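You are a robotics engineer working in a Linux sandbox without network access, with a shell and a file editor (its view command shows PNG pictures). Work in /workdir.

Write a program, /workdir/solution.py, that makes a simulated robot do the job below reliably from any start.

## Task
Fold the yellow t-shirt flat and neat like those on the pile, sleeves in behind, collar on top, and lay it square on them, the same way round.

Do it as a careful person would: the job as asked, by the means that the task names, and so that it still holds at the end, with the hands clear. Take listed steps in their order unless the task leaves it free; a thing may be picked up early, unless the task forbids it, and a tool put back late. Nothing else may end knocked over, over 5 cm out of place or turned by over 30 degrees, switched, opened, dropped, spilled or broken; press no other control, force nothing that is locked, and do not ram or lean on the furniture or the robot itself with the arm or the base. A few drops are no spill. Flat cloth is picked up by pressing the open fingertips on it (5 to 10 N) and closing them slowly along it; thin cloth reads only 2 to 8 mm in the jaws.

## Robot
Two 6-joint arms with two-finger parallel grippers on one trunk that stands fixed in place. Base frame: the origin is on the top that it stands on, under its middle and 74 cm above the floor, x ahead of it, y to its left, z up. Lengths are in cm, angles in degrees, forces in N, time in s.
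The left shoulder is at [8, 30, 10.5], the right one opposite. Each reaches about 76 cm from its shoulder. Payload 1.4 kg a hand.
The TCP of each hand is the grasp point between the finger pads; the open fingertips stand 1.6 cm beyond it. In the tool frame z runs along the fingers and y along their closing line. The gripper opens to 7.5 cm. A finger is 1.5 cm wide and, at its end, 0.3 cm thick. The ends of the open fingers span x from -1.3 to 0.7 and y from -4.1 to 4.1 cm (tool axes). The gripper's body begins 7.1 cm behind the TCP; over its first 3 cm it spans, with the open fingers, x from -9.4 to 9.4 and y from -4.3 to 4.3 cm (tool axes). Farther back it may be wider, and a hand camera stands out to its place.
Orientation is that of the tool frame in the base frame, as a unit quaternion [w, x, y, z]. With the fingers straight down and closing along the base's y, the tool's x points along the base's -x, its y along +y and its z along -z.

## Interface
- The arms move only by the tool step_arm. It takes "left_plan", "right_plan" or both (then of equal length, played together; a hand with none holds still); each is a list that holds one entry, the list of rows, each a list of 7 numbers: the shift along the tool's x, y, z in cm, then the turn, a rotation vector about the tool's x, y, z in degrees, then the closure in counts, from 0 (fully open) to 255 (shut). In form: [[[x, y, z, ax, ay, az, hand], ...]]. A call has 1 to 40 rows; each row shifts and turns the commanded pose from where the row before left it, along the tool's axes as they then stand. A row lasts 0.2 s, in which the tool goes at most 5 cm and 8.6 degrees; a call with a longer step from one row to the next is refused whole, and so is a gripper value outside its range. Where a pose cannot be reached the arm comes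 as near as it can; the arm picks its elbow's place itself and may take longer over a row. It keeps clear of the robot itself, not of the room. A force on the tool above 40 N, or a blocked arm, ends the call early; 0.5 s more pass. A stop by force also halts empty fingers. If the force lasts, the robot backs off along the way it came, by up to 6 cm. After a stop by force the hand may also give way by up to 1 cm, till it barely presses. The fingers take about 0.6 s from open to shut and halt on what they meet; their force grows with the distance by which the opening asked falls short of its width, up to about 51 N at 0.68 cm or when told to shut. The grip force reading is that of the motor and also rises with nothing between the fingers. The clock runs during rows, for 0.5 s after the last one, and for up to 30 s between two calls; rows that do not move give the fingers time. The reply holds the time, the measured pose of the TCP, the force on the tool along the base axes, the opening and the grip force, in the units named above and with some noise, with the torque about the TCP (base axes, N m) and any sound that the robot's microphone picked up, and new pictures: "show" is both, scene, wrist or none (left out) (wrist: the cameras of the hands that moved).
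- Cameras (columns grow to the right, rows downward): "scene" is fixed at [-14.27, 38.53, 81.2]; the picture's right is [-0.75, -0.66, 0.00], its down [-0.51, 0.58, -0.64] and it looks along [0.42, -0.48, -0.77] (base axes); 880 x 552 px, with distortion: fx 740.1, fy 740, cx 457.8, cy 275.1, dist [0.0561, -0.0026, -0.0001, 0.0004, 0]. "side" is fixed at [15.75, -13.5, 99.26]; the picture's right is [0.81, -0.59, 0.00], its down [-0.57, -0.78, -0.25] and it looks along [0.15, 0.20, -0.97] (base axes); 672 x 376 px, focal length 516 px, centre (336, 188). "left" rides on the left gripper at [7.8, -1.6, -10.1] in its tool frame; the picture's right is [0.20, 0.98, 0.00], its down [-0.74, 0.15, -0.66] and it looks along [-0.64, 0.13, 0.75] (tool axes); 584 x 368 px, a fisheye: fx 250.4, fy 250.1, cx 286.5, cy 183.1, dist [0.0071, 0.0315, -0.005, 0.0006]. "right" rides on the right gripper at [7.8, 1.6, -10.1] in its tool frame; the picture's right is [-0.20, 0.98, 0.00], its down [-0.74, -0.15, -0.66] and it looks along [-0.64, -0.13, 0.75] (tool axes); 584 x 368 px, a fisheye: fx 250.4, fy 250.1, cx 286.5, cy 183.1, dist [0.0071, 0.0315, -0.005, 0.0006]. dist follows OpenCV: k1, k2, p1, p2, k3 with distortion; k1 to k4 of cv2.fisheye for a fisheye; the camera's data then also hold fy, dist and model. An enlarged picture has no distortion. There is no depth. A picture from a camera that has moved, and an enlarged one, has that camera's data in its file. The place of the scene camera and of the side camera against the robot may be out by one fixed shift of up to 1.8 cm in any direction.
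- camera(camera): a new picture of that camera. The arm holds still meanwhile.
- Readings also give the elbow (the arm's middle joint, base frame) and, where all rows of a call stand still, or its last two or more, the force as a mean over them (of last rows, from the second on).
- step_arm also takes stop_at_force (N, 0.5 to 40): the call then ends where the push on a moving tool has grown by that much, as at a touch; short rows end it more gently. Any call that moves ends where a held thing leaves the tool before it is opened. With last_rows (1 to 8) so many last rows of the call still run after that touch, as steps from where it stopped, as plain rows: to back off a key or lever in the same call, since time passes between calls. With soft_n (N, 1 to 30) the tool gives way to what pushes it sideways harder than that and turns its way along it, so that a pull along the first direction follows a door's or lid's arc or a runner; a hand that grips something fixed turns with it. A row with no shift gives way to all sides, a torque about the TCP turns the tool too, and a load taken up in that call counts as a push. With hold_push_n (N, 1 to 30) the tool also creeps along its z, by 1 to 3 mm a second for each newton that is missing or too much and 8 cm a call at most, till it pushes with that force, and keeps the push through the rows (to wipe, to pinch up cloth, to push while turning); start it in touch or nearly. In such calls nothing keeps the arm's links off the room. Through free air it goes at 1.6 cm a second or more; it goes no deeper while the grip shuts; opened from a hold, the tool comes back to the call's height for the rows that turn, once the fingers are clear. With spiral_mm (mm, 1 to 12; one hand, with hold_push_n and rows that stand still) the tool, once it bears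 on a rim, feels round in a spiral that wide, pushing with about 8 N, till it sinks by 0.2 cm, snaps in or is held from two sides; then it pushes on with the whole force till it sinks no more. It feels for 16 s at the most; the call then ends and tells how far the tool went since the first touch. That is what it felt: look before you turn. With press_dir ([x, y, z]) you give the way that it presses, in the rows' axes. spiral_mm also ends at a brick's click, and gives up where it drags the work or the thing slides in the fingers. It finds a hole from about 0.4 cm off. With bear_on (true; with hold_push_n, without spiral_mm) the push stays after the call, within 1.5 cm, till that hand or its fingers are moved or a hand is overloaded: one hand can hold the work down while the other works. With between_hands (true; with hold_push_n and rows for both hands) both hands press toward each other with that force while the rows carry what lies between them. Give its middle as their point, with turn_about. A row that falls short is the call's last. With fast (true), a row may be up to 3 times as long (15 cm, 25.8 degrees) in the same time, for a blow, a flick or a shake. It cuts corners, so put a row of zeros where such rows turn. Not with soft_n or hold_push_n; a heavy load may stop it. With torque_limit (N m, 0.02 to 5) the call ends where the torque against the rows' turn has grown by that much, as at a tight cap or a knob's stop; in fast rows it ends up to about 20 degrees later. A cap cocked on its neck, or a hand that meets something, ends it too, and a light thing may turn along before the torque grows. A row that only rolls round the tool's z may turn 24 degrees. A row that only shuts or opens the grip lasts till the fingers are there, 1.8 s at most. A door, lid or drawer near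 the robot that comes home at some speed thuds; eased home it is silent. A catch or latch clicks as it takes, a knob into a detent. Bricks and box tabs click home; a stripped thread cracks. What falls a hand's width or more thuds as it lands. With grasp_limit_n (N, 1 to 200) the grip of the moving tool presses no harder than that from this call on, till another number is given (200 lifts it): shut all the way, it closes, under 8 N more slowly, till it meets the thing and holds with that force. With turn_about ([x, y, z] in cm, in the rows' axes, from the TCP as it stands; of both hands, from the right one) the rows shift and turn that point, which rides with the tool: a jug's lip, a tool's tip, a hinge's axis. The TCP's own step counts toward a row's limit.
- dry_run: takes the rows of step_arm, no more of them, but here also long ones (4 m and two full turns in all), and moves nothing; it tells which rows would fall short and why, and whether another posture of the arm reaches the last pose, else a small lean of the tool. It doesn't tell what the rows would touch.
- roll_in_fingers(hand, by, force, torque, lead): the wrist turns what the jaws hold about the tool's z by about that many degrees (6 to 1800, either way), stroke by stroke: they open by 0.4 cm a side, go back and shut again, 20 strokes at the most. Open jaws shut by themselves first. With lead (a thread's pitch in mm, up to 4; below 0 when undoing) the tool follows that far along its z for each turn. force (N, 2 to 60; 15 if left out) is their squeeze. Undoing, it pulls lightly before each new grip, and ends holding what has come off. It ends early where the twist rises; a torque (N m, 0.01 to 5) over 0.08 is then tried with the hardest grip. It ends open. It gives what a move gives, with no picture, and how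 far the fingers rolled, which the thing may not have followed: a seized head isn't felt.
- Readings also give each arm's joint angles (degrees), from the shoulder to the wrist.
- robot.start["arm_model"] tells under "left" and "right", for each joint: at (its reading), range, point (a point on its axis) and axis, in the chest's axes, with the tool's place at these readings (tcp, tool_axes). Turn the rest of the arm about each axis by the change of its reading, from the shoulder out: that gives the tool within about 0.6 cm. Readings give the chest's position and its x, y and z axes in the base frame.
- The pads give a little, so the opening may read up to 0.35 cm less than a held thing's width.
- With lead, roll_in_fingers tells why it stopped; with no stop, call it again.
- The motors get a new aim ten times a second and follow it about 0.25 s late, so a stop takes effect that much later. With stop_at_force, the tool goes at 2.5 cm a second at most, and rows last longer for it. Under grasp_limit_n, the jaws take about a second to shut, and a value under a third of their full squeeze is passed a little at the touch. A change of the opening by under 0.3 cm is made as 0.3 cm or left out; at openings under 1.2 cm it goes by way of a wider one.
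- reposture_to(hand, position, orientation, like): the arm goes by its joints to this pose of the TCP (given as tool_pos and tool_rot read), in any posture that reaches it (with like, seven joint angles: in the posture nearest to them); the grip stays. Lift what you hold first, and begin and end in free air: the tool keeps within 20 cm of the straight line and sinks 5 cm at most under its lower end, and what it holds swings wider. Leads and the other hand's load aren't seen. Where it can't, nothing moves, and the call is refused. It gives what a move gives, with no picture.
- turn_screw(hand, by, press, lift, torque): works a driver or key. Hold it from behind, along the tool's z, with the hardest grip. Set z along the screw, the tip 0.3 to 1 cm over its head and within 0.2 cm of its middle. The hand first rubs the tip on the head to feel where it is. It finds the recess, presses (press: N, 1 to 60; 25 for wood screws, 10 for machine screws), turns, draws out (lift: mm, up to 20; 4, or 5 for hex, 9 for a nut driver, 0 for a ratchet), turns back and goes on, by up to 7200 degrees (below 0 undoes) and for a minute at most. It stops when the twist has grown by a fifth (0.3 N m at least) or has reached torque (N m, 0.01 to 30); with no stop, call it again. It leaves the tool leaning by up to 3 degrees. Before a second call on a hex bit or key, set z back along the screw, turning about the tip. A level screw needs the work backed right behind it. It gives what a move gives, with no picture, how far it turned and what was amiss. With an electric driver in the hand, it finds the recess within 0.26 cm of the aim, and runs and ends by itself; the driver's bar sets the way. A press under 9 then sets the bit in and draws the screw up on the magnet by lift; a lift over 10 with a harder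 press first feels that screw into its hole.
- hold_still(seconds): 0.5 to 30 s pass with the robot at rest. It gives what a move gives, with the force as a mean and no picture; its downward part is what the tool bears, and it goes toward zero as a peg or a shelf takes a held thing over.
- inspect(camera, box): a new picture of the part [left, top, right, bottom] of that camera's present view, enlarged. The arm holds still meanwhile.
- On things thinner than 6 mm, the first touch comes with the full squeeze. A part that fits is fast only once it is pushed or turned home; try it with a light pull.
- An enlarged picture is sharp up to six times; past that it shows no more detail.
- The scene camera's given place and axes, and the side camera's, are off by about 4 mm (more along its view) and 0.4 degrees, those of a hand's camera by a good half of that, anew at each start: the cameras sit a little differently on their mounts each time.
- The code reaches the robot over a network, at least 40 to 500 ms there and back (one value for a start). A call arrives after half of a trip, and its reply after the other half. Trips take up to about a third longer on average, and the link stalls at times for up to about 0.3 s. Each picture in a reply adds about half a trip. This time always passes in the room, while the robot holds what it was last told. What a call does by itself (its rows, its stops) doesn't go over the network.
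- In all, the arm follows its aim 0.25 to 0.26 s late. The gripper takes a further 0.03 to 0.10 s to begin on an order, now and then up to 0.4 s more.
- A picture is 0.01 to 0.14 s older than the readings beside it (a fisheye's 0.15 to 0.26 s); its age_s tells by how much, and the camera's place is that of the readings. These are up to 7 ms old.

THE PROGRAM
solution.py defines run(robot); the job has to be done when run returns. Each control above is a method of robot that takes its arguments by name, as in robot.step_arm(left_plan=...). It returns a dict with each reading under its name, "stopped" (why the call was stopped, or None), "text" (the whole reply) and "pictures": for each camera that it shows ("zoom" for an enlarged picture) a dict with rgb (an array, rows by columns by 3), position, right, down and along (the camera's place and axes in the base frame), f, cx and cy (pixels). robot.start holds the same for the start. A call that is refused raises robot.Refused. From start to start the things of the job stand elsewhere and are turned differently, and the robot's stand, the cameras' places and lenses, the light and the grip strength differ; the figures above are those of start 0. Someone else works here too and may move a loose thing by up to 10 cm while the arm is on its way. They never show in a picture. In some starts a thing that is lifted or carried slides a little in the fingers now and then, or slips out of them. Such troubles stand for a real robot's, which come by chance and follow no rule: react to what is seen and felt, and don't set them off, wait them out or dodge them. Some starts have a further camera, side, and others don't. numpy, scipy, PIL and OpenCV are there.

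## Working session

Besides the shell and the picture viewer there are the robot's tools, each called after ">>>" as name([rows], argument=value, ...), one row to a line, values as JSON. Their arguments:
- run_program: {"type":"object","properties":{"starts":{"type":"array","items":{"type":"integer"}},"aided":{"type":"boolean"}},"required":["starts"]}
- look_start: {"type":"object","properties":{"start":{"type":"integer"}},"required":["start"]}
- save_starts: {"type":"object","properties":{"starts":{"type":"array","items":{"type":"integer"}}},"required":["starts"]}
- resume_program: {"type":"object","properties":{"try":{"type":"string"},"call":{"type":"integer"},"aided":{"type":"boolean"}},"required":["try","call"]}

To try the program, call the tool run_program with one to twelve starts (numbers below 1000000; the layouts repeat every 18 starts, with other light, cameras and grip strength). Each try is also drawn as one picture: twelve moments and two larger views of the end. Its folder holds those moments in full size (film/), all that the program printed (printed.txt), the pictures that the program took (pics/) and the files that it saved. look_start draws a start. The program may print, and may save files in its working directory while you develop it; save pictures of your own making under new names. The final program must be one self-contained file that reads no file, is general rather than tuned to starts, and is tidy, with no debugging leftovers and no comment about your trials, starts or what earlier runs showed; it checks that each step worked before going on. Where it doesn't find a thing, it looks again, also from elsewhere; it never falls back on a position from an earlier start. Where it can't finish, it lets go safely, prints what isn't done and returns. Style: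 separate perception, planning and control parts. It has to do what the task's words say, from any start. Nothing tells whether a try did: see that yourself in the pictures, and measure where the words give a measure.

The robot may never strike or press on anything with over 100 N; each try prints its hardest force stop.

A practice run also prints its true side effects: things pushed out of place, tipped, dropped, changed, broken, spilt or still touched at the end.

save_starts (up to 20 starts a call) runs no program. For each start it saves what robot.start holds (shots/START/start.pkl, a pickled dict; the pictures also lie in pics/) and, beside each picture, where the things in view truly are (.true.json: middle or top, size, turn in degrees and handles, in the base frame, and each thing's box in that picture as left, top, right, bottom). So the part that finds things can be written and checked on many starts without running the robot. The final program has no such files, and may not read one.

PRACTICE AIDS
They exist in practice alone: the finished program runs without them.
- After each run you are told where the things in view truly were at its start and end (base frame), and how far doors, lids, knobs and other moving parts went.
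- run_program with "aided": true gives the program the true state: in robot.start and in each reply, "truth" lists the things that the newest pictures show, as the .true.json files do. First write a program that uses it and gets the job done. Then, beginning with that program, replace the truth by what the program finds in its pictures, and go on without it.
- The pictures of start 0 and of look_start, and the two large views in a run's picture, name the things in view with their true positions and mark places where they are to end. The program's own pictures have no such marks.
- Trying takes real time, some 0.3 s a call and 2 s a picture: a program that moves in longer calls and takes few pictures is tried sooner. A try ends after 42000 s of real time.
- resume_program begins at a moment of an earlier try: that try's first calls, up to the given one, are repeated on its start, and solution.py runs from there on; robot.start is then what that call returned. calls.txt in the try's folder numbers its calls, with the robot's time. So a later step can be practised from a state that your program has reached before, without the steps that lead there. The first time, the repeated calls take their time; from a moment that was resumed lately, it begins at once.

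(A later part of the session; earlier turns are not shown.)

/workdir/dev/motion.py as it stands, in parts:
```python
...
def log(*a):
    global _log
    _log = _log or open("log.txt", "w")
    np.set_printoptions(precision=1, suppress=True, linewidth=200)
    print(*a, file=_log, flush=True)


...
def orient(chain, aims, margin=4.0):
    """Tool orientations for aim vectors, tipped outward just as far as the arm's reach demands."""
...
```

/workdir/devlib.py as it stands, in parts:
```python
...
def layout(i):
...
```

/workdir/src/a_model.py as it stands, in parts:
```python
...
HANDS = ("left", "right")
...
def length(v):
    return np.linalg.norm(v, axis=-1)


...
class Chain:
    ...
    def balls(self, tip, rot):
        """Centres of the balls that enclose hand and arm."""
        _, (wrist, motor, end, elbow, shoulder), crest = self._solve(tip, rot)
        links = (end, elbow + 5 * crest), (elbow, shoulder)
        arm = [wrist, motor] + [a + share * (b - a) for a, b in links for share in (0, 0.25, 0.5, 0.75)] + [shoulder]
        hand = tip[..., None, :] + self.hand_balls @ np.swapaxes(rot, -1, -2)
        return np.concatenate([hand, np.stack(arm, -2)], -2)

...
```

```bash
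cd /workdir && cat > tmp/t6.py <<'E'
exec(open('devlib.py').read())
import re
pile,site,P=layout(0)
num=lambda s:np.array([float(v) for v in re.findall(r'-?\d+\.?\d*(?:e[-+]\d+)?',s)])
rows=[]
for f in sorted(glob.glob('runs/%s_*/log.txt'%sys.argv[1])):
    L=open(f).read().split('\n')
    for i,l in enumerate(L):
        if l.startswith('t=') and ' left aim' in L[i+1] and ' right aim' in L[i+2]:
            B=[];A=[];E=[];F=[]
            for h,k in zip(HANDS,(1,2)):
                a,e,fo=[num(x) for x in re.findall(r'\[(.*?)\]',L[i+k])]; ch=P.chains[h]; R=orient(ch,a[None])[0][0]; B.append(ch.balls(a[:3]+e,R));A.append(a);E.append(e);F.append(fo)
            r=ch.radii; G=length(B[0][:,None]-B[1])-r-r[:,None]
            msg=' '.join(l.split()[7:])
            if msg or max(map(length,F))>18: print(f[5:16],l.split()[0],round(np.nanmin(G),1) if np.isfinite(G).any() else None,np.unravel_index(np.argmin(G),G.shape)[0],np.unravel_index(np.argmin(G),G.shape)[1],A[0][:6].round(),E[0].round(),F[0].round(),A[1][:6].round(),E[1].round(),F[1].round(),msg[:70])
E
python tmp/t6.py 031 | sed 's/\. / /g; s/  */ /g; s/\.\]/]/g'
```

```text
031_start42 t=89.0 -1.2 3 8 [ 24 -17 2 3 30 2] [3 5 6] [ 2 15 1] [ 44 -16 2 3 22 1] [-2 -3 4] [ -6 -12 -4] left hand out of reach, approached as far as the arm can: row 7 (row 7
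031_start42 t=90.9 1.0 10 15 [ 24 -17 2 3 30 2] [0 3 8] [ 2 -6 2] [ 44 -16 2 3 22 1] [ 1 -1 11] [-3 -0 -1] left hand out of reach, approached as far as the arm can: row 6 (row 6
031_start42 t=91.8 1.2 10 15 [ 24 -17 2 3 30 2] [0 3 8] [ 2 -6 1] [ 44 -16 2 3 22 1] [ 1 -1 12] [-4 -1 -2] left hand out of reach, approached as far as the arm can: row 1 (row 1
031_start42 t=92.7 -1.2 0 11 [ 31 42 14 -10 0 0] [ -6 -56 -4] [0 0 0] [ 31 -42 14 10 0 0] [14 25 1] [ 0 -1 0] stopped in row 2 (left hand): the arm was blocked (forearm on the othe
031_start42 t=94.0 -1.3 0 11 [ 31 42 14 -10 0 0] [ -6 -56 -4] [ 0 -2 1] [ 31 -42 14 10 0 0] [14 25 1] [1 1 1] stopped in row 4 (left hand): the arm was blocked (arm near the other 
031_start42 t=95.3 -1.2 0 11 [ 31 42 14 -10 0 0] [ -6 -56 -4] [0 1 0] [ 31 -42 14 10 0 0] [14 25 2] [2 0 2] stopped in row 4 (left hand): the arm was blocked (forearm on the othe
031_start42 t=97.7 -3.0 8 5 [43 15 2 3 8 0] [-4 3 4] [-13 12 -4] [25 14 2 3 30 2] [ 4 -4 6] [ 8 -11 1] left hand out of reach, approached as far as the arm can: row 6 (row 6
031_start42 t=98.8 -2.3 8 5 [43 15 2 3 8 0] [-4 3 5] [0 1 1] [25 14 2 3 30 2] [ 4 -4 6] [ 1 -1 -0] stopped in row 3 (left hand): the arm was blocked (hand on the other a
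031_start42 t=100.3 -0.0 0 11 [ 31 42 14 -10 0 0] [ 9 -23 -2] [-2 1 -1] [ 31 -42 14 10 0 0] [-3 51 -3] [ 0 -0 -1] right hand out of reach, approached as far as the arm can: row 4 (row 
031_start42 t=101.2 0.2 0 11 [ 31 42 14 -10 0 0] [ 8 -23 -2] [-3 2 -2] [ 31 -42 14 10 0 0] [-3 51 -3] [ 1 1 -3] left hand out of reach, approached as far as the arm can: row 1 (row 1
031_start42 t=102.1 0.4 0 11 [ 31 42 14 -10 0 0] [ 8 -23 -2] [-1 1 1] [ 31 -42 14 10 0 0] [-3 51 -3] [-1 -0 0] stopped in row 2 (left hand): the arm was blocked (arm near the other 
031_start42 t=105.7 53.1 19 19 [ 31 42 14 -10 0 0] [ 0 0 -0] [3 1 2] [ 31 -42 14 10 0 0] [ 0 -0 -0] [ 4 -2 1] stops so far: 5
031_start42 t=108.3 -1.3 8 5 [43 14 2 3 8 0] [-3 3 1] [-4 9 -0] [25 14 2 3 30 1] [ 2 -4 1] [ 6 -6 2] stops so far: 5
031_start42 t=110.7 -1.8 8 5 [43 14 3 3 8 0] [-3 3 -1] [-7 10 -2] [25 14 3 3 30 1] [ 3 -4 0] [ 4 -13 -0] stops so far: 5
031_start42 t=112.1 -0.8 8 5 [ 31 42 14 -10 0 0] [ 9 -24 -12] [-7 9 -3] [ 31 -42 14 10 0 0] [ -3 52 -11] [ 6 -11 -0] left hand out of reach, approached as far as the arm can: row 1 (row 1
031_start42 t=113.7 -0.8 8 5 [ 31 42 14 -10 0 0] [ 9 -24 -12] [-9 10 -5] [ 31 -42 14 10 0 0] [ -3 52 -11] [ 7 -10 0] right hand out of reach, approached as far as the arm can: row 2 (row 
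031_start42 t=114.6 -0.6 8 5 [ 31 42 14 -10 0 0] [ 10 -24 -11] [-10 11 -5] [ 31 -42 14 10 0 0] [ -3 52 -11] [ 7 -10 1] right hand out of reach, approached as far as the arm can: row 1 (row 
031_start42 t=117.8 52.2 15 15 [ 31 42 14 -10 0 0] [-1 -3 -3] [2 2 1] [ 31 -42 14 10 0 0] [ 4 4 -4] [ 4 -2 0] stops so far: 5
031_start42 t=133.9 16.2 10 10 [24 23 2 34 0 0] [ 2 -5 -1] [-0 0 0] [ 31 -14 2 13 0 0] [-0 5 -1] [0 0 1] stops so far: 5
031_start42 t=137.3 15.7 10 10 [24 23 3 34 0 0] [ 2 -5 -2] [-1 -0 -2] [ 31 -14 3 13 0 0] [-1 5 -2] [-1 -0 -1] stops so far: 5
031_start42 t=139.3 29.2 1 3 [33 21 41 23 0 0] [-2 -2 -0] [ 0 -4 -1] [ 33 -21 41 2 0 0] [ 2 3 -2] [-0 3 0] stops so far: 5
031_start42 t=144.9 11.4 10 10 [16 17 2 23 0 0] [ 3 -6 -1] [2 0 7] [ 16 -17 2 2 0 0] [-0 2 -1] [1 0 3] stops so far: 5
031_start42 t=147.7 52.1 15 15 [ 31 42 14 -10 0 0] [-1 -3 -3] [-2 -1 -3] [ 31 -42 14 10 0 0] [ 3 3 -4] [-4 1 -3] stops so far: 5
031_start42 t=150.0 5.9 11 0 [ 34 -0 2 -85 0 -0] [ 4 -4 3] [-0 -0 0] [ 16 -19 2 7 0 0] [-0 2 -1] [ 1 -0 0] stops so far: 5
031_start42 t=153.7 6.4 11 0 [ 34 -0 3 -85 0 -0] [ 4 -4 1] [-2 -0 -2] [ 16 -19 3 7 0 0] [-0 2 -2] [-1 1 -2] stops so far: 5
031_start42 t=157.1 52.0 15 15 [ 31 42 14 -10 0 0] [-1 -3 -3] [3 2 1] [ 31 -42 14 10 0 0] [ 3 4 -4] [-3 0 -1] stops so far: 5
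031_start42 t=159.9 5.7 11 0 [ 34 -0 2 -83 0 -0] [ 4 -4 3] [ 0 -1 2] [ 15 -19 2 -4 0 -0] [ 0 2 -1] [-0 -0 2] stops so far: 5
031_start42 t=167.6 6.9 11 0 [ 34 -0 3 -83 0 -0] [ 4 -4 1] [-1 1 -1] [ 15 -19 3 -4 0 -0] [-0 2 -2] [-1 1 -2] stops so far: 5
031_start42 t=171.0 52.2 15 15 [ 31 42 14 -10 0 0] [-1 -3 -3] [3 2 1] [ 31 -42 14 10 0 0] [ 3 4 -4] [-3 1 -2] stops so far: 5
031_start42 t=173.5 2.6 10 10 [20 18 2 -8 0 -0] [ 5 -2 5] [-1 1 -1] [33 -1 2 95 -0 0] [ 3 -3 4] [6 1 1] stopped in row 7 (left hand): the arm was blocked (arm near the other 
031_start42 t=176.4 53.0 19 19 [ 31 42 14 -10 0 0] [ 0 -0 -0] [-3 -1 -3] [ 31 -42 14 10 0 0] [-0 0 1] [ 3 -1 2] stops so far: 6
031_start42 t=195.7 26.6 5 5 [ 28 28 2 -17 0 -0] [ 0 -0 0] [1 0 1] [ 38 -15 2 52 0 0] [-1 1 1] [1 1 2] stops so far: 6
031_start42 t=199.1 26.7 5 5 [ 28 28 3 -17 0 -0] [-0 -0 -1] [-0 -0 -1] [ 38 -15 3 52 0 0] [-1 0 -0] [ 0 1 -2] stops so far: 6
031_start42 t=201.6 33.9 5 5 [ 33 24 41 -29 0 0] [ 0 -1 -0] [-1 -1 -1] [ 33 -24 41 39 0 0] [-1 0 1] [-1 -0 1] stops so far: 6
031_start42 t=202.3 35.7 5 5 [ 33 26 41 -29 0 0] [ 1 -2 -0] [ 1 -2 2] [ 33 -26 41 39 0 0] [-0 1 1] [1 2 3] stops so far: 6
031_start42 t=203.2 37.4 5 5 [ 33 28 41 -29 0 0] [ 1 -2 -0] [ 2 -5 4] [ 33 -28 41 39 0 0] [-0 2 0] [1 6 5] stops so far: 6
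031_start42 t=208.8 37.2 5 5 [ 19 26 2 -29 -30 0] [-1 -0 0] [-2 -1 0] [ 19 -26 2 39 -15 15] [-1 1 1] [ 2 3 -1] stops so far: 6
031_start42 t=211.8 53.0 19 19 [ 31 42 14 -10 0 0] [ 0 -0 -0] [-3 -2 -2] [ 31 -42 14 10 0 0] [-1 1 1] [-4 1 -3] stops so far: 6
031_start42 t=214.0 6.5 10 10 [ 24 19 2 -46 0 -0] [-1 0 1] [-0 -1 2] [38 -4 2 66 0 0] [-2 0 2] [ 0 -0 1] stops so far: 6
031_start42 t=217.7 5.6 10 10 [ 24 19 3 -46 0 -0] [-0 -0 -1] [-0 -0 -2] [38 -4 3 66 0 0] [-1 1 0] [-2 -0 -1] stops so far: 6
031_start42 t=219.8 19.9 5 3 [ 33 15 41 -76 0 0] [-0 -1 -1] [ 0 -2 2] [ 33 -15 41 36 0 0] [-2 1 1] [-0 2 2] stops so far: 6
031_start42 t=220.6 20.7 5 5 [ 33 17 41 -76 0 0] [ 0 -3 -1] [ 0 -7 4] [ 33 -17 41 36 0 0] [-1 2 1] [1 7 5] stops so far: 6
031_start42 t=226.3 3.0 10 10 [ 16 14 2 -76 0 0] [-0 -0 0] [ 4 -3 0] [ 16 -14 2 36 0 0] [-1 1 1] [1 3 0] stops so far: 6
031_start42 t=229.1 53.0 19 19 [ 31 42 14 -10 0 0] [ 1 -0 0] [-3 -1 -2] [ 31 -42 14 10 0 0] [-1 -0 1] [-2 2 -2] stops so far: 6
031_start42 t=231.6 17.4 11 15 [ 11 14 2 -90 -0 15] [-1 2 1] [-0 -2 -0] [ 42 -11 2 80 0 0] [-2 0 2] [ 0 1 -0] stops so far: 6
031_start42 t=234.5 16.2 11 15 [ 11 14 3 -90 -0 15] [-0 1 -0] [ 1 0 -1] [ 42 -11 3 80 0 0] [-1 0 0] [-2 0 -1] stops so far: 6
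031_start42 t=236.8 31.0 4 5 [ 33 21 41 -142 0 0] [ 1 -0 -1] [ 1 -2 -1] [ 33 -21 41 28 0 0] [-1 1 1] [0 2 1] stops so far: 6
031_start42 t=238.1 32.8 4 5 [ 33 24 41 -127 0 0] [ 1 -1 -0] [-1 -3 3] [ 33 -24 41 28 0 0] [-1 1 1] [1 3 4] stops so far: 6
031_start42 t=239.1 33.9 4 5 [ 33 26 41 -127 0 0] [ 1 -2 -0] [ 0 -6 2] [ 33 -26 41 28 0 0] [-1 2 1] [0 7 3] stops so far: 6
031_start42 t=244.9 22.0 10 10 [ 18 23 2 -127 0 0] [ 0 -1 1] [ 1 -0 1] [ 18 -23 2 28 -15 -15] [-1 1 0] [-2 0 -1] stops so far: 6
031_start42 t=247.7 53.0 19 19 [ 31 42 14 -10 0 0] [ 1 -0 -0] [-4 -2 -1] [ 31 -42 14 10 0 0] [-1 0 1] [-4 2 -2] stops so far: 6
031_start42 t=249.8 29.8 5 10 [ 38 14 2 -43 0 -0] [-1 -0 1] [-1 -1 1] [ 18 -24 2 -27 0 -0] [-2 0 1] [ 0 -1 0] stops so far: 6
031_start42 t=252.8 28.8 5 5 [ 38 14 3 -43 0 -0] [-1 -1 -1] [-1 -1 -1] [ 18 -24 3 -27 0 -0] [-0 0 0] [-0 1 -1] stops so far: 6
031_start42 t=254.8 36.1 5 3 [ 33 23 41 -15 0 0] [ 0 -1 0] [-0 -3 -2] [ 33 -23 41 1 0 0] [-1 1 1] [ 0 2 -0] stops so far: 6
031_start42 t=255.7 36.6 5 5 [ 33 26 41 -15 0 0] [ 1 -2 -0] [ 1 -7 3] [ 33 -26 41 1 0 0] [-0 2 1] [0 7 0] stops so far: 6
031_start42 t=261.4 24.5 10 10 [ 18 23 2 -15 0 15] [-0 -1 0] [ 1 -1 1] [ 18 -23 2 1 0 0] [-1 1 1] [0 0 2] stops so far: 6
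031_start42 t=264.2 53.1 19 19 [ 31 42 14 -10 0 0] [ 0 -0 -0] [-2 -0 -2] [ 31 -42 14 10 0 0] [-1 0 1] [-3 1 -2] stops so far: 6
031_start42 t=266.9 53.1 19 19 [ 31 42 14 -10 0 0] [1 0 0] [0 0 2] [ 31 -42 14 10 0 0] [-1 0 1] [ 1 -0 2] stops so far: 6
031_start42 t=268.3 34.2 5 5 [ 30 22 28 -10 0 0] [0 0 0] [-2 0 -0] [ 30 -22 28 10 0 0] [-0 -0 1] [-3 -2 -1] stops so far: 6
031_start45 t=66.8 1.6 8 4 [44 14 2 6 8 1] [-1 0 5] [-4 2 -1] [21 12 2 6 0 0] [ 0 -0 5] [-3 -5 -3] right hand out of reach, approached as far as the arm can: row 6 (row 
031_start45 t=67.9 1.7 8 4 [44 14 2 6 8 1] [-0 0 5] [ 3 -1 2] [21 12 2 6 0 0] [ 0 -0 5] [-0 -1 0] stopped in row 2 (left hand): the arm was blocked (arm near the other 
031_start45 t=70.0 -2.1 15 10 [ 31 42 14 -10 0 0] [ 12 -27 -3] [ 2 -0 2] [ 31 -42 14 10 0 0] [-10 53 -5] [-2 -4 -1] stopped in row 6 (left hand): the arm was blocked; the commanded pose 
031_start45 t=73.4 53.0 19 19 [ 31 42 14 -10 0 0] [ 0 0 -1] [3 1 1] [ 31 -42 14 10 0 0] [0 0 0] [ 3 -2 1] stops so far: 2
031_start45 t=76.7 2.4 8 4 [44 14 2 6 8 1] [-0 0 5] [-4 3 -2] [21 11 2 6 0 0] [ 0 -1 5] [-3 -4 -3] right hand out of reach, approached as far as the arm can: row 6 (row 
031_start45 t=79.8 2.4 8 10 [44 14 2 6 8 1] [-0 0 7] [-1 1 -0] [21 11 2 6 0 0] [-0 -2 6] [ 2 1 -0] stopped in row 11 (left hand): the arm was blocked; the commanded pose
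031_start45 t=83.5 53.0 19 19 [ 31 42 14 -10 0 0] [ 0 -0 -0] [3 1 1] [ 31 -42 14 10 0 0] [ 0 -0 -0] [ 2 -1 1] stops so far: 3
031_start45 t=87.0 15.5 15 10 [ 42 -13 2 -113 -15 -34] [ 0 -0 0] [-3 4 0] [ 15 -18 2 111 -0 0] [-0 0 0] [0 0 1] stops so far: 3
031_start45 t=89.7 14.9 15 10 [ 42 -13 3 -113 -15 -34] [-0 -0 -1] [ 1 -1 -1] [ 15 -18 3 111 -0 0] [ 0 0 -0] [ 1 0 -2] stops so far: 3
031_start45 t=92.1 19.7 5 4 [ 33 15 41 -35 0 0] [-1 -2 1] [ 0 -3 2] [ 33 -15 41 144 0 0] [-0 1 0] [-0 4 1] stops so far: 3
031_start45 t=93.2 20.7 5 4 [ 33 18 41 -35 0 0] [ 0 -3 0] [ 1 -8 3] [ 33 -18 41 144 0 0] [-0 2 0] [-1 8 3] stops so far: 3
031_start45 t=98.9 8.4 10 10 [ 16 14 2 -35 0 0] [ 0 -1 -0] [ 2 -2 1] [ 16 -14 2 174 0 0] [0 1 1] [2 3 2] stops so far: 3
031_start45 t=102.5 53.1 19 19 [ 31 42 14 -10 0 0] [-0 -0 -0] [-3 -1 -2] [ 31 -42 14 10 0 0] [-0 -0 0] [-3 -0 -1] stops so far: 3
031_start45 t=105.2 24.9 10 5 [14 20 2 36 0 0] [-0 -0 0] [ 0 -1 1] [44 -8 2 57 4 6] [-0 0 1] [1 0 1] stops so far: 3
031_start45 t=108.1 23.8 10 5 [14 20 3 36 0 0] [ 0 -1 -0] [ 0 -0 -1] [44 -8 3 57 4 6] [-0 0 0] [-4 -2 -1] stops so far: 3
031_start45 t=110.6 34.3 3 3 [ 33 22 41 -11 0 0] [ 0 -1 -0] [-1 -3 -1] [ 33 -22 41 11 0 0] [-0 0 1] [ 0 3 -1] stops so far: 3
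031_start45 t=111.6 35.8 5 5 [ 33 25 41 -11 0 0] [ 0 -2 -0] [ 0 -4 1] [ 33 -25 41 11 0 0] [-0 1 0] [1 5 2] stops so far: 3
031_start45 t=117.2 16.7 10 10 [ 18 23 2 -11 0 15] [-0 -1 0] [ 0 -1 2] [ 18 -23 2 11 0 -15] [-0 1 0] [1 1 2] stops so far: 3
031_start45 t=120.1 53.1 19 19 [ 31 42 14 -10 0 0] [-0 -0 -0] [-3 -1 -2] [ 31 -42 14 10 0 0] [-0 -0 -0] [-2 1 -2] stops so far: 3
031_start45 t=123.0 21.3 10 15 [ 14 18 2 -116 -0 -0] [-0 0 0] [0 0 0] [42 -7 2 70 0 0] [-1 0 1] [-1 -0 0] stops so far: 3
031_start45 t=125.8 19.6 10 15 [ 14 18 3 -116 -0 -0] [ 1 -1 -0] [ 2 -1 -1] [42 -7 3 70 0 0] [-0 0 -0] [-2 -1 -1] stops so far: 3
031_start45 t=128.2 27.7 4 5 [ 33 20 41 -133 0 0] [-0 -2 -0] [-2 -3 -4] [ 33 -20 41 22 0 0] [-0 1 1] [-1 4 1] stops so far: 3
031_start45 t=129.3 28.1 4 5 [ 33 23 41 -133 0 0] [ 0 -3 0] [ 1 -10 3] [ 33 -23 41 22 0 0] [0 3 1] [-0 8 1] stops so far: 3
031_start45 t=134.9 17.0 10 10 [ 16 19 2 -148 0 0] [ 0 -2 0] [ 0 -1 1] [ 16 -19 2 22 0 0] [0 0 0] [2 1 0] stops so far: 3
031_start45 t=138.1 53.1 19 19 [ 31 42 14 -10 0 0] [-0 -0 -0] [-2 -0 -2] [ 31 -42 14 10 0 0] [-0 -0 -0] [-4 1 -2] stops so far: 3
031_start45 t=140.6 22.9 10 10 [ 28 19 2 -22 0 -0] [-1 0 1] [0 0 2] [ 28 -19 2 24 0 0] [-1 -0 1] [-0 -1 2] stops so far: 3
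031_start45 t=143.3 21.6 10 10 [ 28 19 3 -22 0 -0] [-0 -1 -1] [ 0 1 -2] [ 28 -19 3 24 0 0] [-0 0 -0] [ 0 -0 -2] stops so far: 3
031_start45 t=145.4 30.5 5 5 [ 33 21 41 -23 0 0] [-0 -1 0] [-1 -2 -2] [ 33 -21 41 23 0 0] [-0 1 0] [-0 2 -1] stops so far: 3
031_start45 t=146.3 31.5 5 5 [ 33 23 41 -23 0 0] [ 0 -2 -0] [ 0 -7 4] [ 33 -23 41 23 0 0] [-0 2 0] [1 6 3] stops so far: 3
031_start45 t=152.0 10.3 10 10 [ 16 21 2 -23 0 15] [ 0 -1 0] [ 1 -1 0] [ 16 -21 2 23 0 -15] [-0 1 0] [ 1 0 -0] stops so far: 3
031_start45 t=154.9 53.1 19 19 [ 31 42 14 -10 0 0] [-0 -0 -0] [-3 -1 -2] [ 31 -42 14 10 0 0] [-1 -0 -0] [-3 0 -2] stops so far: 3
031_start45 t=157.8 16.6 10 10 [ 37 15 2 -102 -0 -0] [-0 0 0] [-0 1 0] [ 29 -22 2 78 0 0] [-1 -0 1] [0 0 1] stops so far: 3
031_start45 t=165.0 16.3 10 10 [ 37 15 3 -102 -0 -0] [-0 -0 -1] [-0 -1 -2] [ 29 -22 3 78 0 0] [-0 -0 -0] [-1 1 -1] stops so far: 3
031_start45 t=167.3 28.6 5 5 [ 33 20 41 -90 0 0] [-0 -1 0] [-1 -2 -2] [ 33 -20 41 90 0 0] [-0 1 0] [1 3 1] stops so far: 3
031_start45 t=173.1 13.9 10 10 [ 16 20 2 -105 0 0] [ 0 -1 0] [ 2 -2 0] [ 16 -20 2 105 0 0] [-0 1 0] [ 2 2 -0] stops so far: 3
031_start45 t=175.8 53.1 19 19 [ 31 42 14 -10 0 0] [-0 -0 -0] [-3 1 -2] [ 31 -42 14 10 0 0] [-0 -0 -0] [-2 0 -2] stops so far: 3
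031_start45 t=179.5 15.6 10 10 [ 34 18 2 -93 -0 -0] [-1 0 0] [-1 1 -0] [ 32 -19 2 87 0 0] [-1 -0 1] [ 0 0 -0] stops so far: 3
031_start45 t=186.6 15.0 10 10 [ 34 18 3 -93 -0 -0] [ 0 -0 -1] [ 0 -0 -0] [ 32 -19 3 87 0 0] [-0 0 -0] [-0 -1 -2] stops so far: 3
031_start45 t=188.8 28.0 5 5 [ 33 20 41 -90 0 0] [-0 -1 0] [ 1 -2 2] [ 33 -20 41 90 0 0] [-0 1 0] [-0 1 2] stops so far: 3
031_start45 t=194.5 15.1 10 10 [ 16 20 2 -90 -15 0] [ 0 -1 0] [-0 -1 0] [ 16 -20 2 90 -15 0] [1 0 0] [0 2 1] stops so far: 3
031_start45 t=197.3 53.0 15 15 [ 31 42 14 -10 0 0] [-0 -0 -0] [-2 -1 -2] [ 31 -42 14 10 0 0] [-0 0 0] [-3 -0 -2] stops so far: 3
031_start45 t=200.2 16.1 10 10 [ 34 19 2 -92 -0 -0] [-1 0 0] [ 0 0 -0] [ 33 -19 2 88 0 0] [-1 -0 1] [1 0 0] stops so far: 3
031_start45 t=207.3 15.8 10 10 [ 34 19 3 -92 -0 -0] [ 0 -0 -1] [ 0 -1 -1] [ 33 -19 3 88 0 0] [-0 0 -0] [-0 1 -1] stops so far: 3
031_start45 t=210.0 28.1 5 5 [ 33 20 41 -90 0 0] [-0 -1 -0] [ 1 -3 2] [ 33 -20 41 90 0 0] [-0 1 0] [ 0 2 -1] stops so far: 3
031_start45 t=215.7 13.3 10 10 [ 16 20 2 -105 0 0] [ 0 -1 0] [ 2 -3 -1] [ 16 -20 2 105 0 0] [0 1 0] [1 2 1] stops so far: 3
031_start45 t=218.5 53.1 19 19 [ 31 42 14 -10 0 0] [-0 -0 -0] [-2 0 -2] [ 31 -42 14 10 0 0] [-0 -0 -0] [-2 -0 -3] stops so far: 3
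031_start45 t=222.5 14.2 10 10 [ 33 17 2 -92 -0 -0] [-0 -0 0] [ 1 -0 1] [ 32 -19 2 88 0 0] [-0 0 1] [0 1 1] stops so far: 3
031_start45 t=229.7 14.7 10 10 [ 33 17 3 -92 -0 -0] [ 0 -0 -1] [ 0 -0 -2] [ 32 -19 3 88 0 0] [-0 0 -0] [ 0 1 -0] stops so far: 3
031_start45 t=231.8 27.8 5 5 [ 33 20 41 -90 0 0] [-0 -1 -0] [-1 -3 2] [ 33 -20 41 90 0 0] [-0 0 0] [0 1 2] stops so far: 3
031_start45 t=237.5 14.2 10 10 [ 16 20 2 -90 -15 0] [ 1 -1 0] [-1 -2 1] [ 16 -20 2 90 -15 0] [1 0 0] [-1 1 1] stops so far: 3
031_start45 t=240.3 53.0 15 15 [ 31 42 14 -10 0 0] [-0 -0 -0] [-3 0 -2] [ 31 -42 14 10 0 0] [-0 0 0] [-4 1 -2] stops so far: 3
031_start45 t=243.5 14.7 10 10 [ 35 18 2 -94 -0 -0] [-0 -0 0] [ 2 -1 1] [ 32 -18 2 86 0 0] [-0 0 1] [-0 0 0] stops so far: 3
031_start45 t=250.6 14.8 10 10 [ 35 18 3 -94 -0 -0] [ 0 -0 -1] [ 0 -2 -1] [ 32 -18 3 86 0 0] [ 0 -0 -0] [-0 1 -1] stops so far: 3
031_start45 t=252.8 27.8 5 5 [ 33 20 41 -90 0 0] [-0 -1 0] [-0 -3 2] [ 33 -20 41 90 0 0] [-0 1 0] [-0 0 0] stops so far: 3
031_start45 t=258.5 14.3 10 10 [ 16 20 2 -90 -15 0] [ 1 -1 0] [ 1 -2 1] [ 16 -20 2 90 -15 0] [1 1 0] [-0 2 2] stops so far: 3
031_start45 t=261.3 53.0 19 19 [ 31 42 14 -10 0 0] [-0 -0 -0] [-2 -1 -2] [ 31 -42 14 10 0 0] [-0 0 0] [-3 1 -2] stops so far: 3
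031_start45 t=264.8 53.0 19 19 [ 31 42 14 -10 0 0] [-0 -0 0] [0 0 1] [ 31 -42 14 10 0 0] [-0 -0 0] [ 0 -1 1] stops so far: 3
031_start45 t=266.5 33.7 5 5 [ 30 22 28 -10 0 0] [-0 -0 0] [-2 1 -2] [ 30 -22 28 10 0 0] [ 0 -0 1] [-0 -1 -1] stops so far: 3
031_start46 t=211.3 19.8 10 10 [ 38 19 3 -51 0 -0] [-0 -0 -3] [ 0 -1 3] [ 33 -19 3 27 0 0] [-0 0 -3] [-1 1 4] stopped in row 3 (left hand): the force on the tool passed its limit a
031_start46 t=214.2 53.1 19 19 [ 31 42 14 -10 0 0] [ 0 0 -0] [3 1 2] [ 31 -42 14 10 0 0] [-0 -0 -1] [ 0 0 -0] stops so far: 1, the hardest at 40 N
031_start46 t=216.5 19.7 10 10 [ 38 18 2 -52 0 -0] [-1 0 1] [ 0 -0 1] [ 33 -18 2 27 0 0] [-1 -0 0] [-0 1 0] stops so far: 1, the hardest at 40 N
031_start46 t=217.9 19.0 10 10 [ 38 18 3 -52 0 -0] [-0 -0 -3] [-1 -1 3] [ 33 -18 3 27 0 0] [-0 0 -3] [0 0 3] stopped in row 3 (left hand): the force on the tool passed its limit a
031_start46 t=220.2 53.1 19 19 [ 31 42 14 -10 0 0] [ 1 0 -0] [2 2 1] [ 31 -42 14 10 0 0] [ 0 -0 -1] [ 1 -1 -0] stops so far: 2, the hardest at 40 N
031_start46 t=222.9 13.9 10 8 [17 19 2 37 0 0] [-0 0 0] [1 1 1] [ 41 -3 2 -15 0 -0] [-1 0 0] [0 2 1] stops so far: 2, the hardest at 40 N
031_start46 t=226.9 13.2 10 8 [17 19 3 37 0 0] [ 0 -0 -0] [-0 -1 -2] [ 41 -3 3 -15 0 -0] [0 0 0] [-4 -3 -0] stops so far: 2, the hardest at 40 N
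031_start46 t=229.1 25.9 5 8 [ 33 18 41 -11 0 0] [-0 -1 -0] [-1 -1 -5] [ 33 -18 41 -62 0 0] [-0 0 -0] [-1 2 -3] stops so far: 2, the hardest at 40 N
031_start46 t=230.2 28.3 5 8 [ 33 20 41 -11 0 0] [ 0 -1 0] [ 0 -4 4] [ 33 -20 41 -62 0 0] [-0 1 -0] [0 3 4] stops so far: 2, the hardest at 40 N
031_start46 t=231.2 29.4 5 8 [ 33 23 41 -11 0 0] [ 0 -2 0] [ 1 -7 3] [ 33 -23 41 -62 0 0] [-0 2 -0] [ 1 7 -1] stops so far: 2, the hardest at 40 N
031_start46 t=236.8 22.6 5 8 [ 16 20 2 -11 0 0] [ 0 -1 0] [ 2 -3 1] [ 16 -20 2 -47 0 0] [0 1 0] [2 2 1] stops so far: 2, the hardest at 40 N
031_start46 t=239.7 53.1 19 19 [ 31 42 14 -10 0 0] [-0 0 -0] [-3 -1 -3] [ 31 -42 14 10 0 0] [ 0 -0 -0] [-2 0 -1] stops so far: 2, the hardest at 40 N
031_start46 t=242.6 13.9 10 5 [16 20 2 37 0 0] [-0 0 0] [ 2 -1 0] [41 3 2 84 1 8] [-0 0 0] [-5 -4 -1] stops so far: 2, the hardest at 40 N
031_start46 t=245.3 13.3 10 5 [16 20 3 37 0 0] [ 0 -0 -0] [ 0 0 -1] [41 3 3 84 1 8] [-0 0 -1] [-3 -2 -2] stops so far: 2, the hardest at 40 N
031_start46 t=247.8 25.5 3 3 [ 33 17 41 -19 0 0] [ 0 -0 -0] [-1 -1 -2] [ 33 -17 41 28 0 0] [-0 0 0] [-0 1 2] stops so far: 2, the hardest at 40 N
031_start46 t=248.6 27.7 5 5 [ 33 19 41 -19 0 0] [ 0 -1 0] [ 1 -4 2] [ 33 -19 41 28 0 0] [ 0 1 -0] [1 3 4] stops so far: 2, the hardest at 40 N
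031_start46 t=249.5 28.5 5 5 [ 33 22 41 -19 0 0] [ 0 -2 0] [ 0 -6 3] [ 33 -22 41 28 0 0] [-0 2 -0] [0 7 2] stops so far: 2, the hardest at 40 N
031_start46 t=255.1 15.5 10 10 [ 16 18 2 -19 0 0] [ 0 -1 0] [ 2 -3 1] [ 16 -18 2 28 0 0] [0 1 0] [2 4 0] stops so far: 2, the hardest at 40 N
031_start46 t=258.1 53.1 19 19 [ 31 42 14 -10 0 0] [-0 0 -0] [-4 -2 -2] [ 31 -42 14 10 0 0] [-0 -0 0] [-3 2 -3] stops so far: 2, the hardest at 40 N
031_start46 t=260.5 19.6 10 10 [ 33 19 2 -38 0 -0] [-1 0 1] [ 0 -1 0] [ 32 -17 2 32 0 0] [-1 -0 1] [-0 1 1] stops so far: 2, the hardest at 40 N
031_start46 t=263.3 18.5 10 10 [ 33 19 3 -38 0 -0] [-0 -0 -1] [-0 -1 -2] [ 32 -17 3 32 0 0] [-0 0 -1] [-0 0 -1] stops so far: 2, the hardest at 40 N
031_start46 t=265.4 28.2 5 5 [ 33 20 41 -37 0 0] [ 0 -1 -0] [ 1 -2 2] [ 33 -20 41 33 0 0] [-0 1 0] [-0 2 -1] stops so far: 2, the hardest at 40 N
031_start46 t=266.5 29.2 5 5 [ 33 22 41 -37 0 0] [ 0 -2 -0] [ 1 -5 2] [ 33 -22 41 33 0 0] [-0 2 -0] [0 6 2] stops so far: 2, the hardest at 40 N
031_start46 t=272.1 5.8 10 10 [ 16 20 2 -37 0 15] [ 0 -1 0] [-1 -2 1] [ 16 -20 2 33 0 -15] [ 0 1 -0] [0 1 1] stops so far: 2, the hardest at 40 N
031_start46 t=275.0 53.1 19 19 [ 31 42 14 -10 0 0] [-0 0 0] [-3 -1 -3] [ 31 -42 14 10 0 0] [-0 -0 0] [-3 0 -2] stops so far: 2, the hardest at 40 N
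031_start46 t=277.8 53.1 19 19 [ 31 42 14 -10 0 0] [-0 0 0] [-0 1 1] [ 31 -42 14 10 0 0] [ 0 -0 0] [1 0 2] stops so far: 2, the hardest at 40 N
031_start46 t=279.4 34.0 5 5 [ 30 22 28 -10 0 0] [0 0 0] [-0 1 -2] [ 30 -22 28 10 0 0] [-0 -0 0] [-0 -2 -2] stops so far: 2, the hardest at 40 N
031_start48 t=107.6 26.6 5 10 [ 43 13 3 -82 0 -0] [-0 -0 -3] [-2 0 1] [ 15 -20 3 -36 0 -0] [-0 -0 -3] [ 0 0 -0] stopped in row 3 (left hand): the force on the tool passed its limit a
031_start48 t=110.7 53.1 19 19 [ 31 42 14 -10 0 0] [ 0 1 -0] [2 2 2] [ 31 -42 14 10 0 0] [-0 -0 0] [-4 2 -2] stops so far: 1, the hardest at 41 N
031_start48 t=114.0 28.6 5 10 [ 43 13 2 -27 7 -3] [-1 -0 1] [-0 -1 2] [ 15 -20 2 -36 0 -0] [-0 -0 0] [1 1 0] stops so far: 1, the hardest at 41 N
031_start48 t=122.1 27.9 5 10 [ 43 13 3 -27 7 -3] [-1 -0 -1] [-2 -0 -1] [ 15 -20 3 -36 0 -0] [ 0 0 -0] [ 0 2 -2] stops so far: 1, the hardest at 41 N
031_start48 t=124.4 36.5 1 3 [33 23 41 14 0 0] [-0 -0 1] [-0 -2 -1] [ 33 -23 41 5 0 0] [0 1 0] [-0 2 -2] stops so far: 1, the hardest at 41 N
031_start48 t=125.6 38.5 3 5 [33 26 41 14 0 0] [ 0 -2 0] [ 1 -5 2] [ 33 -26 41 5 0 0] [ 0 2 -0] [-1 4 -4] stops so far: 1, the hardest at 41 N
031_start48 t=131.3 33.6 8 8 [18 23 2 14 0 0] [-0 -1 0] [ 2 -2 1] [ 18 -23 2 -10 0 0] [-0 0 0] [ 1 3 -0] stops so far: 1, the hardest at 41 N
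031_start48 t=134.4 53.1 19 19 [ 31 42 14 -10 0 0] [-0 0 -0] [-3 -2 -2] [ 31 -42 14 10 0 0] [-0 0 0] [-3 1 -3] stops so far: 1, the hardest at 41 N
031_start48 t=137.9 15.2 10 5 [ 19 24 2 -29 -33 18] [ 0 -0 0] [ 1 -1 2] [ 38 -12 2 39 0 0] [-1 -0 1] [-0 -0 1] stops so far: 1, the hardest at 41 N
031_start48 t=141.2 14.8 10 5 [ 19 24 3 -29 -33 18] [-0 -0 -1] [ 0 -0 -1] [ 38 -12 3 39 0 0] [-0 0 -1] [-2 -0 -2] stops so far: 1, the hardest at 41 N
031_start48 t=143.9 31.8 5 3 [ 33 22 41 -58 0 0] [ 0 -1 0] [1 0 4] [ 33 -22 41 11 0 0] [0 1 0] [-0 2 -1] stops so far: 1, the hardest at 41 N
031_start48 t=145.1 35.1 5 5 [ 33 24 41 -58 0 0] [ 0 -1 -0] [ 0 -2 3] [ 33 -24 41 11 0 0] [0 1 0] [0 2 3] stops so far: 1, the hardest at 41 N
031_start48 t=146.2 37.3 5 5 [ 33 27 41 -58 0 0] [ 0 -2 -0] [ 0 -5 3] [ 33 -27 41 11 0 0] [0 2 0] [1 4 3] stops so far: 1, the hardest at 41 N
031_start48 t=152.1 27.5 10 10 [ 19 25 2 -58 -15 0] [-0 -0 -0] [-2 -1 -1] [ 19 -25 2 11 -15 -15] [-0 1 -0] [-1 1 0] stops so far: 1, the hardest at 41 N
031_start48 t=154.7 53.1 19 19 [ 31 42 14 -10 0 0] [-0 -0 -0] [-3 -1 -2] [ 31 -42 14 10 0 0] [-1 -0 0] [-2 0 -1] stops so far: 1, the hardest at 41 N
031_start48 t=173.0 34.8 5 5 [26 26 2 2 0 0] [ 0 -0 0] [0 1 0] [ 30 -22 2 7 0 0] [-0 -0 1] [ 0 -0 1] stops so far: 1, the hardest at 41 N
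031_start48 t=176.1 34.2 5 5 [26 26 3 2 0 0] [ 0 -0 -0] [-0 0 -1] [ 30 -22 3 7 0 0] [-0 0 -1] [-0 -0 -1] stops so far: 1, the hardest at 41 N
031_start48 t=178.4 39.2 5 5 [33 25 41 -4 0 0] [-0 -1 -0] [-1 -1 -4] [ 33 -25 41 2 0 0] [0 1 0] [0 1 1] stops so far: 1, the hardest at 41 N
031_start48 t=179.5 41.3 5 5 [33 28 41 -4 0 0] [-0 -1 -0] [ 0 -3 3] [ 33 -28 41 2 0 0] [0 2 0] [0 3 2] stops so far: 1, the hardest at 41 N
031_start48 t=185.4 28.8 10 10 [ 19 26 2 -4 -15 15] [-1 -1 -0] [-2 -1 -0] [ 19 -26 2 2 -15 -15] [-1 1 0] [-1 0 -1] stops so far: 1, the hardest at 41 N
031_start48 t=188.5 53.1 19 19 [ 31 42 14 -10 0 0] [-0 0 -0] [-4 -1 -2] [ 31 -42 14 10 0 0] [-1 -0 0] [-3 1 -2] stops so far: 1, the hardest at 41 N
031_start48 t=191.9 8.8 10 11 [ 38 5 2 -69 0 -0] [-0 0 1] [0 0 0] [ 20 -25 2 23 -35 -14] [-0 -0 1] [-0 0 1] stops so far: 1, the hardest at 41 N
031_start48 t=195.0 8.3 10 11 [ 38 5 3 -69 0 -0] [-0 -0 -0] [-3 1 -2] [ 20 -25 3 23 -35 -14] [-0 -0 -0] [-0 -0 -1] stops so far: 1, the hardest at 41 N
031_start48 t=197.4 26.8 5 5 [ 33 19 41 -38 0 0] [-0 -1 -0] [-1 -1 -3] [ 33 -19 41 54 0 0] [-0 1 0] [1 2 2] stops so far: 1, the hardest at 41 N
031_start48 t=198.5 29.1 5 5 [ 33 22 41 -38 0 0] [ 0 -1 -0] [ 1 -4 3] [ 33 -22 41 54 0 0] [-0 2 0] [0 5 3] stops so far: 1, the hardest at 41 N
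031_start48 t=199.7 29.0 5 5 [ 33 24 41 -38 0 0] [ 0 -3 -0] [ 0 -8 3] [ 33 -24 41 54 0 0] [0 3 0] [0 8 4] stops so far: 1, the hardest at 41 N
031_start48 t=205.6 7.3 10 10 [ 16 20 2 -38 0 15] [-0 -1 0] [ 1 -1 1] [ 16 -20 2 39 0 -15] [-0 1 0] [0 2 2] stops so far: 1, the hardest at 41 N
031_start48 t=208.7 53.1 19 19 [ 31 42 14 -10 0 0] [-0 0 -0] [-3 -2 -1] [ 31 -42 14 10 0 0] [-1 -0 0] [-3 1 -3] stops so far: 1, the hardest at 41 N
031_start48 t=211.9 24.7 5 5 [ 30 22 2 -19 0 -0] [-1 0 1] [ 0 -0 -0] [ 35 -18 2 36 0 0] [-1 -0 1] [-0 0 2] stops so far: 1, the hardest at 41 N
031_start48 t=215.0 23.3 10 10 [ 30 22 3 -19 0 -0] [-0 -1 -1] [ 1 -1 -2] [ 35 -18 3 36 0 0] [-0 0 -1] [-0 2 -1] stops so far: 1, the hardest at 41 N
031_start48 t=217.6 30.4 5 5 [ 33 22 41 -25 0 0] [ 0 -1 -0] [ 0 -3 -2] [ 33 -22 41 29 0 0] [0 2 0] [1 2 2] stops so far: 1, the hardest at 41 N
031_start48 t=218.7 31.0 5 5 [ 33 24 41 -25 0 0] [ 0 -2 -0] [-0 -7 2] [ 33 -24 41 29 0 0] [ 0 3 -0] [0 7 4] stops so far: 1, the hardest at 41 N
031_start48 t=224.6 10.2 10 10 [ 16 21 2 -25 0 15] [-0 -1 0] [ 1 -1 1] [ 16 -21 2 29 0 -15] [-0 1 0] [0 1 1] stops so far: 1, the hardest at 41 N
031_start48 t=227.8 53.1 19 19 [ 31 42 14 -10 0 0] [-0 0 -0] [-4 -1 -2] [ 31 -42 14 10 0 0] [-0 -0 0] [-2 1 -2] stops so far: 1, the hardest at 41 N
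031_start48 t=231.6 15.9 10 10 [ 31 22 2 -82 0 -0] [-0 -0 0] [ 0 -1 2] [ 37 -16 2 98 -0 0] [-1 -0 1] [-0 1 1] stops so far: 1, the hardest at 41 N
031_start48 t=238.9 16.4 10 10 [ 31 22 3 -82 0 -0] [ 0 -0 -1] [-1 1 -2] [ 37 -16 3 98 -0 0] [-0 -0 -1] [-0 0 -2] stops so far: 1, the hardest at 41 N
031_start48 t=241.3 28.5 5 5 [ 33 20 41 -90 0 0] [ 0 -1 -0] [-0 -2 2] [ 33 -20 41 90 0 0] [0 1 0] [-1 3 2] stops so far: 1, the hardest at 41 N
031_start48 t=247.3 14.2 10 10 [ 16 20 2 -105 0 0] [-0 -1 0] [ 1 -2 1] [ 16 -20 2 105 0 0] [-0 1 0] [1 2 1] stops so far: 1, the hardest at 41 N
031_start48 t=250.3 53.0 19 19 [ 31 42 14 -10 0 0] [ 0 0 -0] [-2 -1 -2] [ 31 -42 14 10 0 0] [-0 0 0] [-2 0 -2] stops so far: 1, the hardest at 41 N
031_start48 t=264.4 18.4 10 10 [ 31 19 2 -31 0 -0] [ 0 -0 0] [ 2 -0 2] [ 36 -18 2 47 0 0] [-0 0 1] [-1 0 0] stops so far: 1, the hardest at 41 N
031_start48 t=271.8 18.6 10 10 [ 31 19 3 -31 0 -0] [-0 -0 -1] [-0 -0 -1] [ 36 -18 3 47 0 0] [-0 0 -1] [ 0 1 -1] stops so far: 1, the hardest at 41 N
031_start48 t=274.2 28.0 5 5 [ 33 20 41 -38 0 0] [-0 -1 0] [ 0 -1 4] [ 33 -20 41 39 0 0] [-0 1 1] [1 2 0] stops so far: 1, the hardest at 41 N
031_start48 t=275.4 29.4 5 5 [ 33 22 41 -38 0 0] [-0 -2 -0] [-0 -6 3] [ 33 -22 41 39 0 0] [0 2 0] [1 4 2] stops so far: 1, the hardest at 41 N
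031_start48 t=281.3 7.3 10 10 [ 16 20 2 -38 0 15] [-0 -1 0] [ 1 -2 2] [ 16 -20 2 39 0 -15] [0 1 0] [1 1 1] stops so far: 1, the hardest at 41 N
031_start48 t=284.4 53.1 19 19 [ 31 42 14 -10 0 0] [-0 0 0] [-3 -1 -3] [ 31 -42 14 10 0 0] [-0 -0 0] [-1 1 -1] stops so far: 1, the hardest at 41 N
031_start48 t=287.4 53.0 19 19 [ 31 42 14 -10 0 0] [-0 -0 0] [-0 1 1] [ 31 -42 14 10 0 0] [ 0 -0 1] [-0 0 2] stops so far: 1, the hardest at 41 N
031_start48 t=289.4 33.4 5 5 [ 30 22 28 -10 0 0] [-0 -0 -0] [-0 1 -2] [ 30 -22 28 10 0 0] [ 0 -0 0] [ 0 -1 -0] stops so far: 1, the hardest at 41 N
031_start50 t=210.6 -1.4 8 5 [42 17 2 3 8 0] [-2 2 5] [-6 5 -2] [21 16 2 3 15 1] [ 3 -3 6] [ 0 -9 -2] left hand out of reach, approached as far as the arm can: row 7 (row 7
031_start50 t=211.7 -1.0 8 5 [42 17 2 3 8 0] [-1 2 5] [-8 5 -3] [21 16 2 3 15 1] [ 3 -3 6] [ 0 -11 -1] right hand out of reach, approached as far as the arm can: row 1 (row 
031_start50 t=213.2 1.7 8 5 [42 17 2 3 8 0] [0 2 6] [-5 2 -1] [21 16 2 3 15 1] [ 2 -2 6] [-2 -4 -1] right hand out of reach, approached as far as the arm can: row 2 (row 
031_start50 t=214.6 0.3 0 11 [ 31 42 14 -10 0 0] [ 12 -23 -5] [ 3 -1 2] [ 31 -42 14 10 0 0] [-8 56 -6] [ 1 -1 1] stopped in row 3 (left hand): the arm was blocked (arm near the other 
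031_start50 t=216.0 0.1 0 11 [ 31 42 14 -10 0 0] [ 12 -23 -5] [ 2 -1 1] [ 31 -42 14 10 0 0] [-8 56 -6] [ 0 -0 -1] stopped in row 3 (left hand): the arm was blocked (arm near the other 
031_start50 t=217.3 0.1 0 11 [ 31 42 14 -10 0 0] [ 12 -23 -5] [-4 0 -1] [ 31 -42 14 10 0 0] [-8 56 -6] [ 1 -0 0] left hand out of reach, approached as far as the arm can: row 2 (row 2
031_start50 t=218.3 0.1 0 11 [ 31 42 14 -10 0 0] [ 12 -23 -5] [-0 0 0] [ 31 -42 14 10 0 0] [-8 56 -6] [ 0 -1 -0] stopped in row 2 (left hand): the arm was blocked (arm near the other 
031_start50 t=221.8 1.8 9 10 [ 44 -14 2 3 37 2] [-0 -0 1] [-3 6 -0] [ 19 -22 2 -8 0 -0] [ 0 -0 0] [-0 1 1] stops so far: 3
031_start50 t=229.0 2.3 9 10 [ 44 -14 3 3 37 2] [ 0 -0 -2] [ 4 -5 -1] [ 19 -22 3 -8 0 -0] [ 0 0 -0] [ 1 0 -3] stops so far: 3
031_start50 t=231.8 18.4 8 5 [33 15 41 75 0 0] [ 0 -0 -0] [ 0 -2 2] [ 33 -15 41 64 0 0] [0 1 0] [0 3 4] stops so far: 3
031_start50 t=232.8 20.2 8 5 [33 17 41 75 0 0] [ 1 -1 -0] [ 1 -4 0] [ 33 -17 41 64 0 0] [0 2 0] [-1 6 3] stops so far: 3
031_start50 t=234.1 21.2 8 5 [33 20 41 75 0 0] [-0 -2 -0] [ 1 -8 0] [ 33 -20 41 64 0 0] [0 4 0] [-0 10 4] stops so far: 3
031_start50 t=239.8 5.1 8 10 [16 16 2 60 0 0] [ 0 -1 0] [ 2 -2 0] [ 16 -16 2 64 0 -15] [ 0 1 -0] [-1 -1 2] stops so far: 3
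031_start50 t=242.9 53.1 19 19 [ 31 42 14 -10 0 0] [-0 0 0] [-3 -0 -3] [ 31 -42 14 10 0 0] [-0 -0 0] [-4 2 -2] stops so far: 3
031_start50 t=245.7 20.7 5 5 [ 40 19 2 -34 0 -0] [-1 0 1] [0 1 0] [ 44 -18 2 54 4 6] [-1 -0 1] [-1 1 -0] stops so far: 3
031_start50 t=249.0 19.7 5 5 [ 40 19 3 -34 0 -0] [-0 -0 -1] [ 0 0 -2] [ 44 -18 3 54 4 6] [-0 0 -1] [-1 0 -1] stops so far: 3
031_start50 t=251.2 27.2 5 5 [ 33 20 41 -39 0 0] [-0 -1 0] [-1 -3 0] [ 33 -20 41 50 0 0] [-1 1 -0] [-0 2 -1] stops so far: 3
031_start50 t=252.3 27.7 5 5 [ 33 22 41 -39 0 0] [ 0 -2 -0] [ 2 -6 3] [ 33 -22 41 50 0 0] [ 0 3 -0] [1 7 3] stops so far: 3
031_start50 t=258.1 4.8 10 10 [ 16 19 2 -39 0 15] [-0 -1 0] [ 1 -1 1] [ 16 -19 2 50 0 -15] [-0 0 0] [2 1 0] stops so far: 3
031_start50 t=261.1 53.1 19 19 [ 31 42 14 -10 0 0] [-0 0 0] [-2 -1 -2] [ 31 -42 14 10 0 0] [-0 -0 0] [-2 0 -2] stops so far: 3
031_start50 t=263.9 53.1 19 19 [ 31 42 14 -10 0 0] [-0 0 0] [-1 1 0] [ 31 -42 14 10 0 0] [ 0 -0 0] [ 0 -0 1] stops so far: 3
031_start50 t=265.6 34.3 5 5 [ 30 22 28 -10 0 0] [0 0 1] [-2 0 -0] [ 30 -22 28 10 0 0] [-0 -0 0] [-2 -0 -1] stops so far: 3
```

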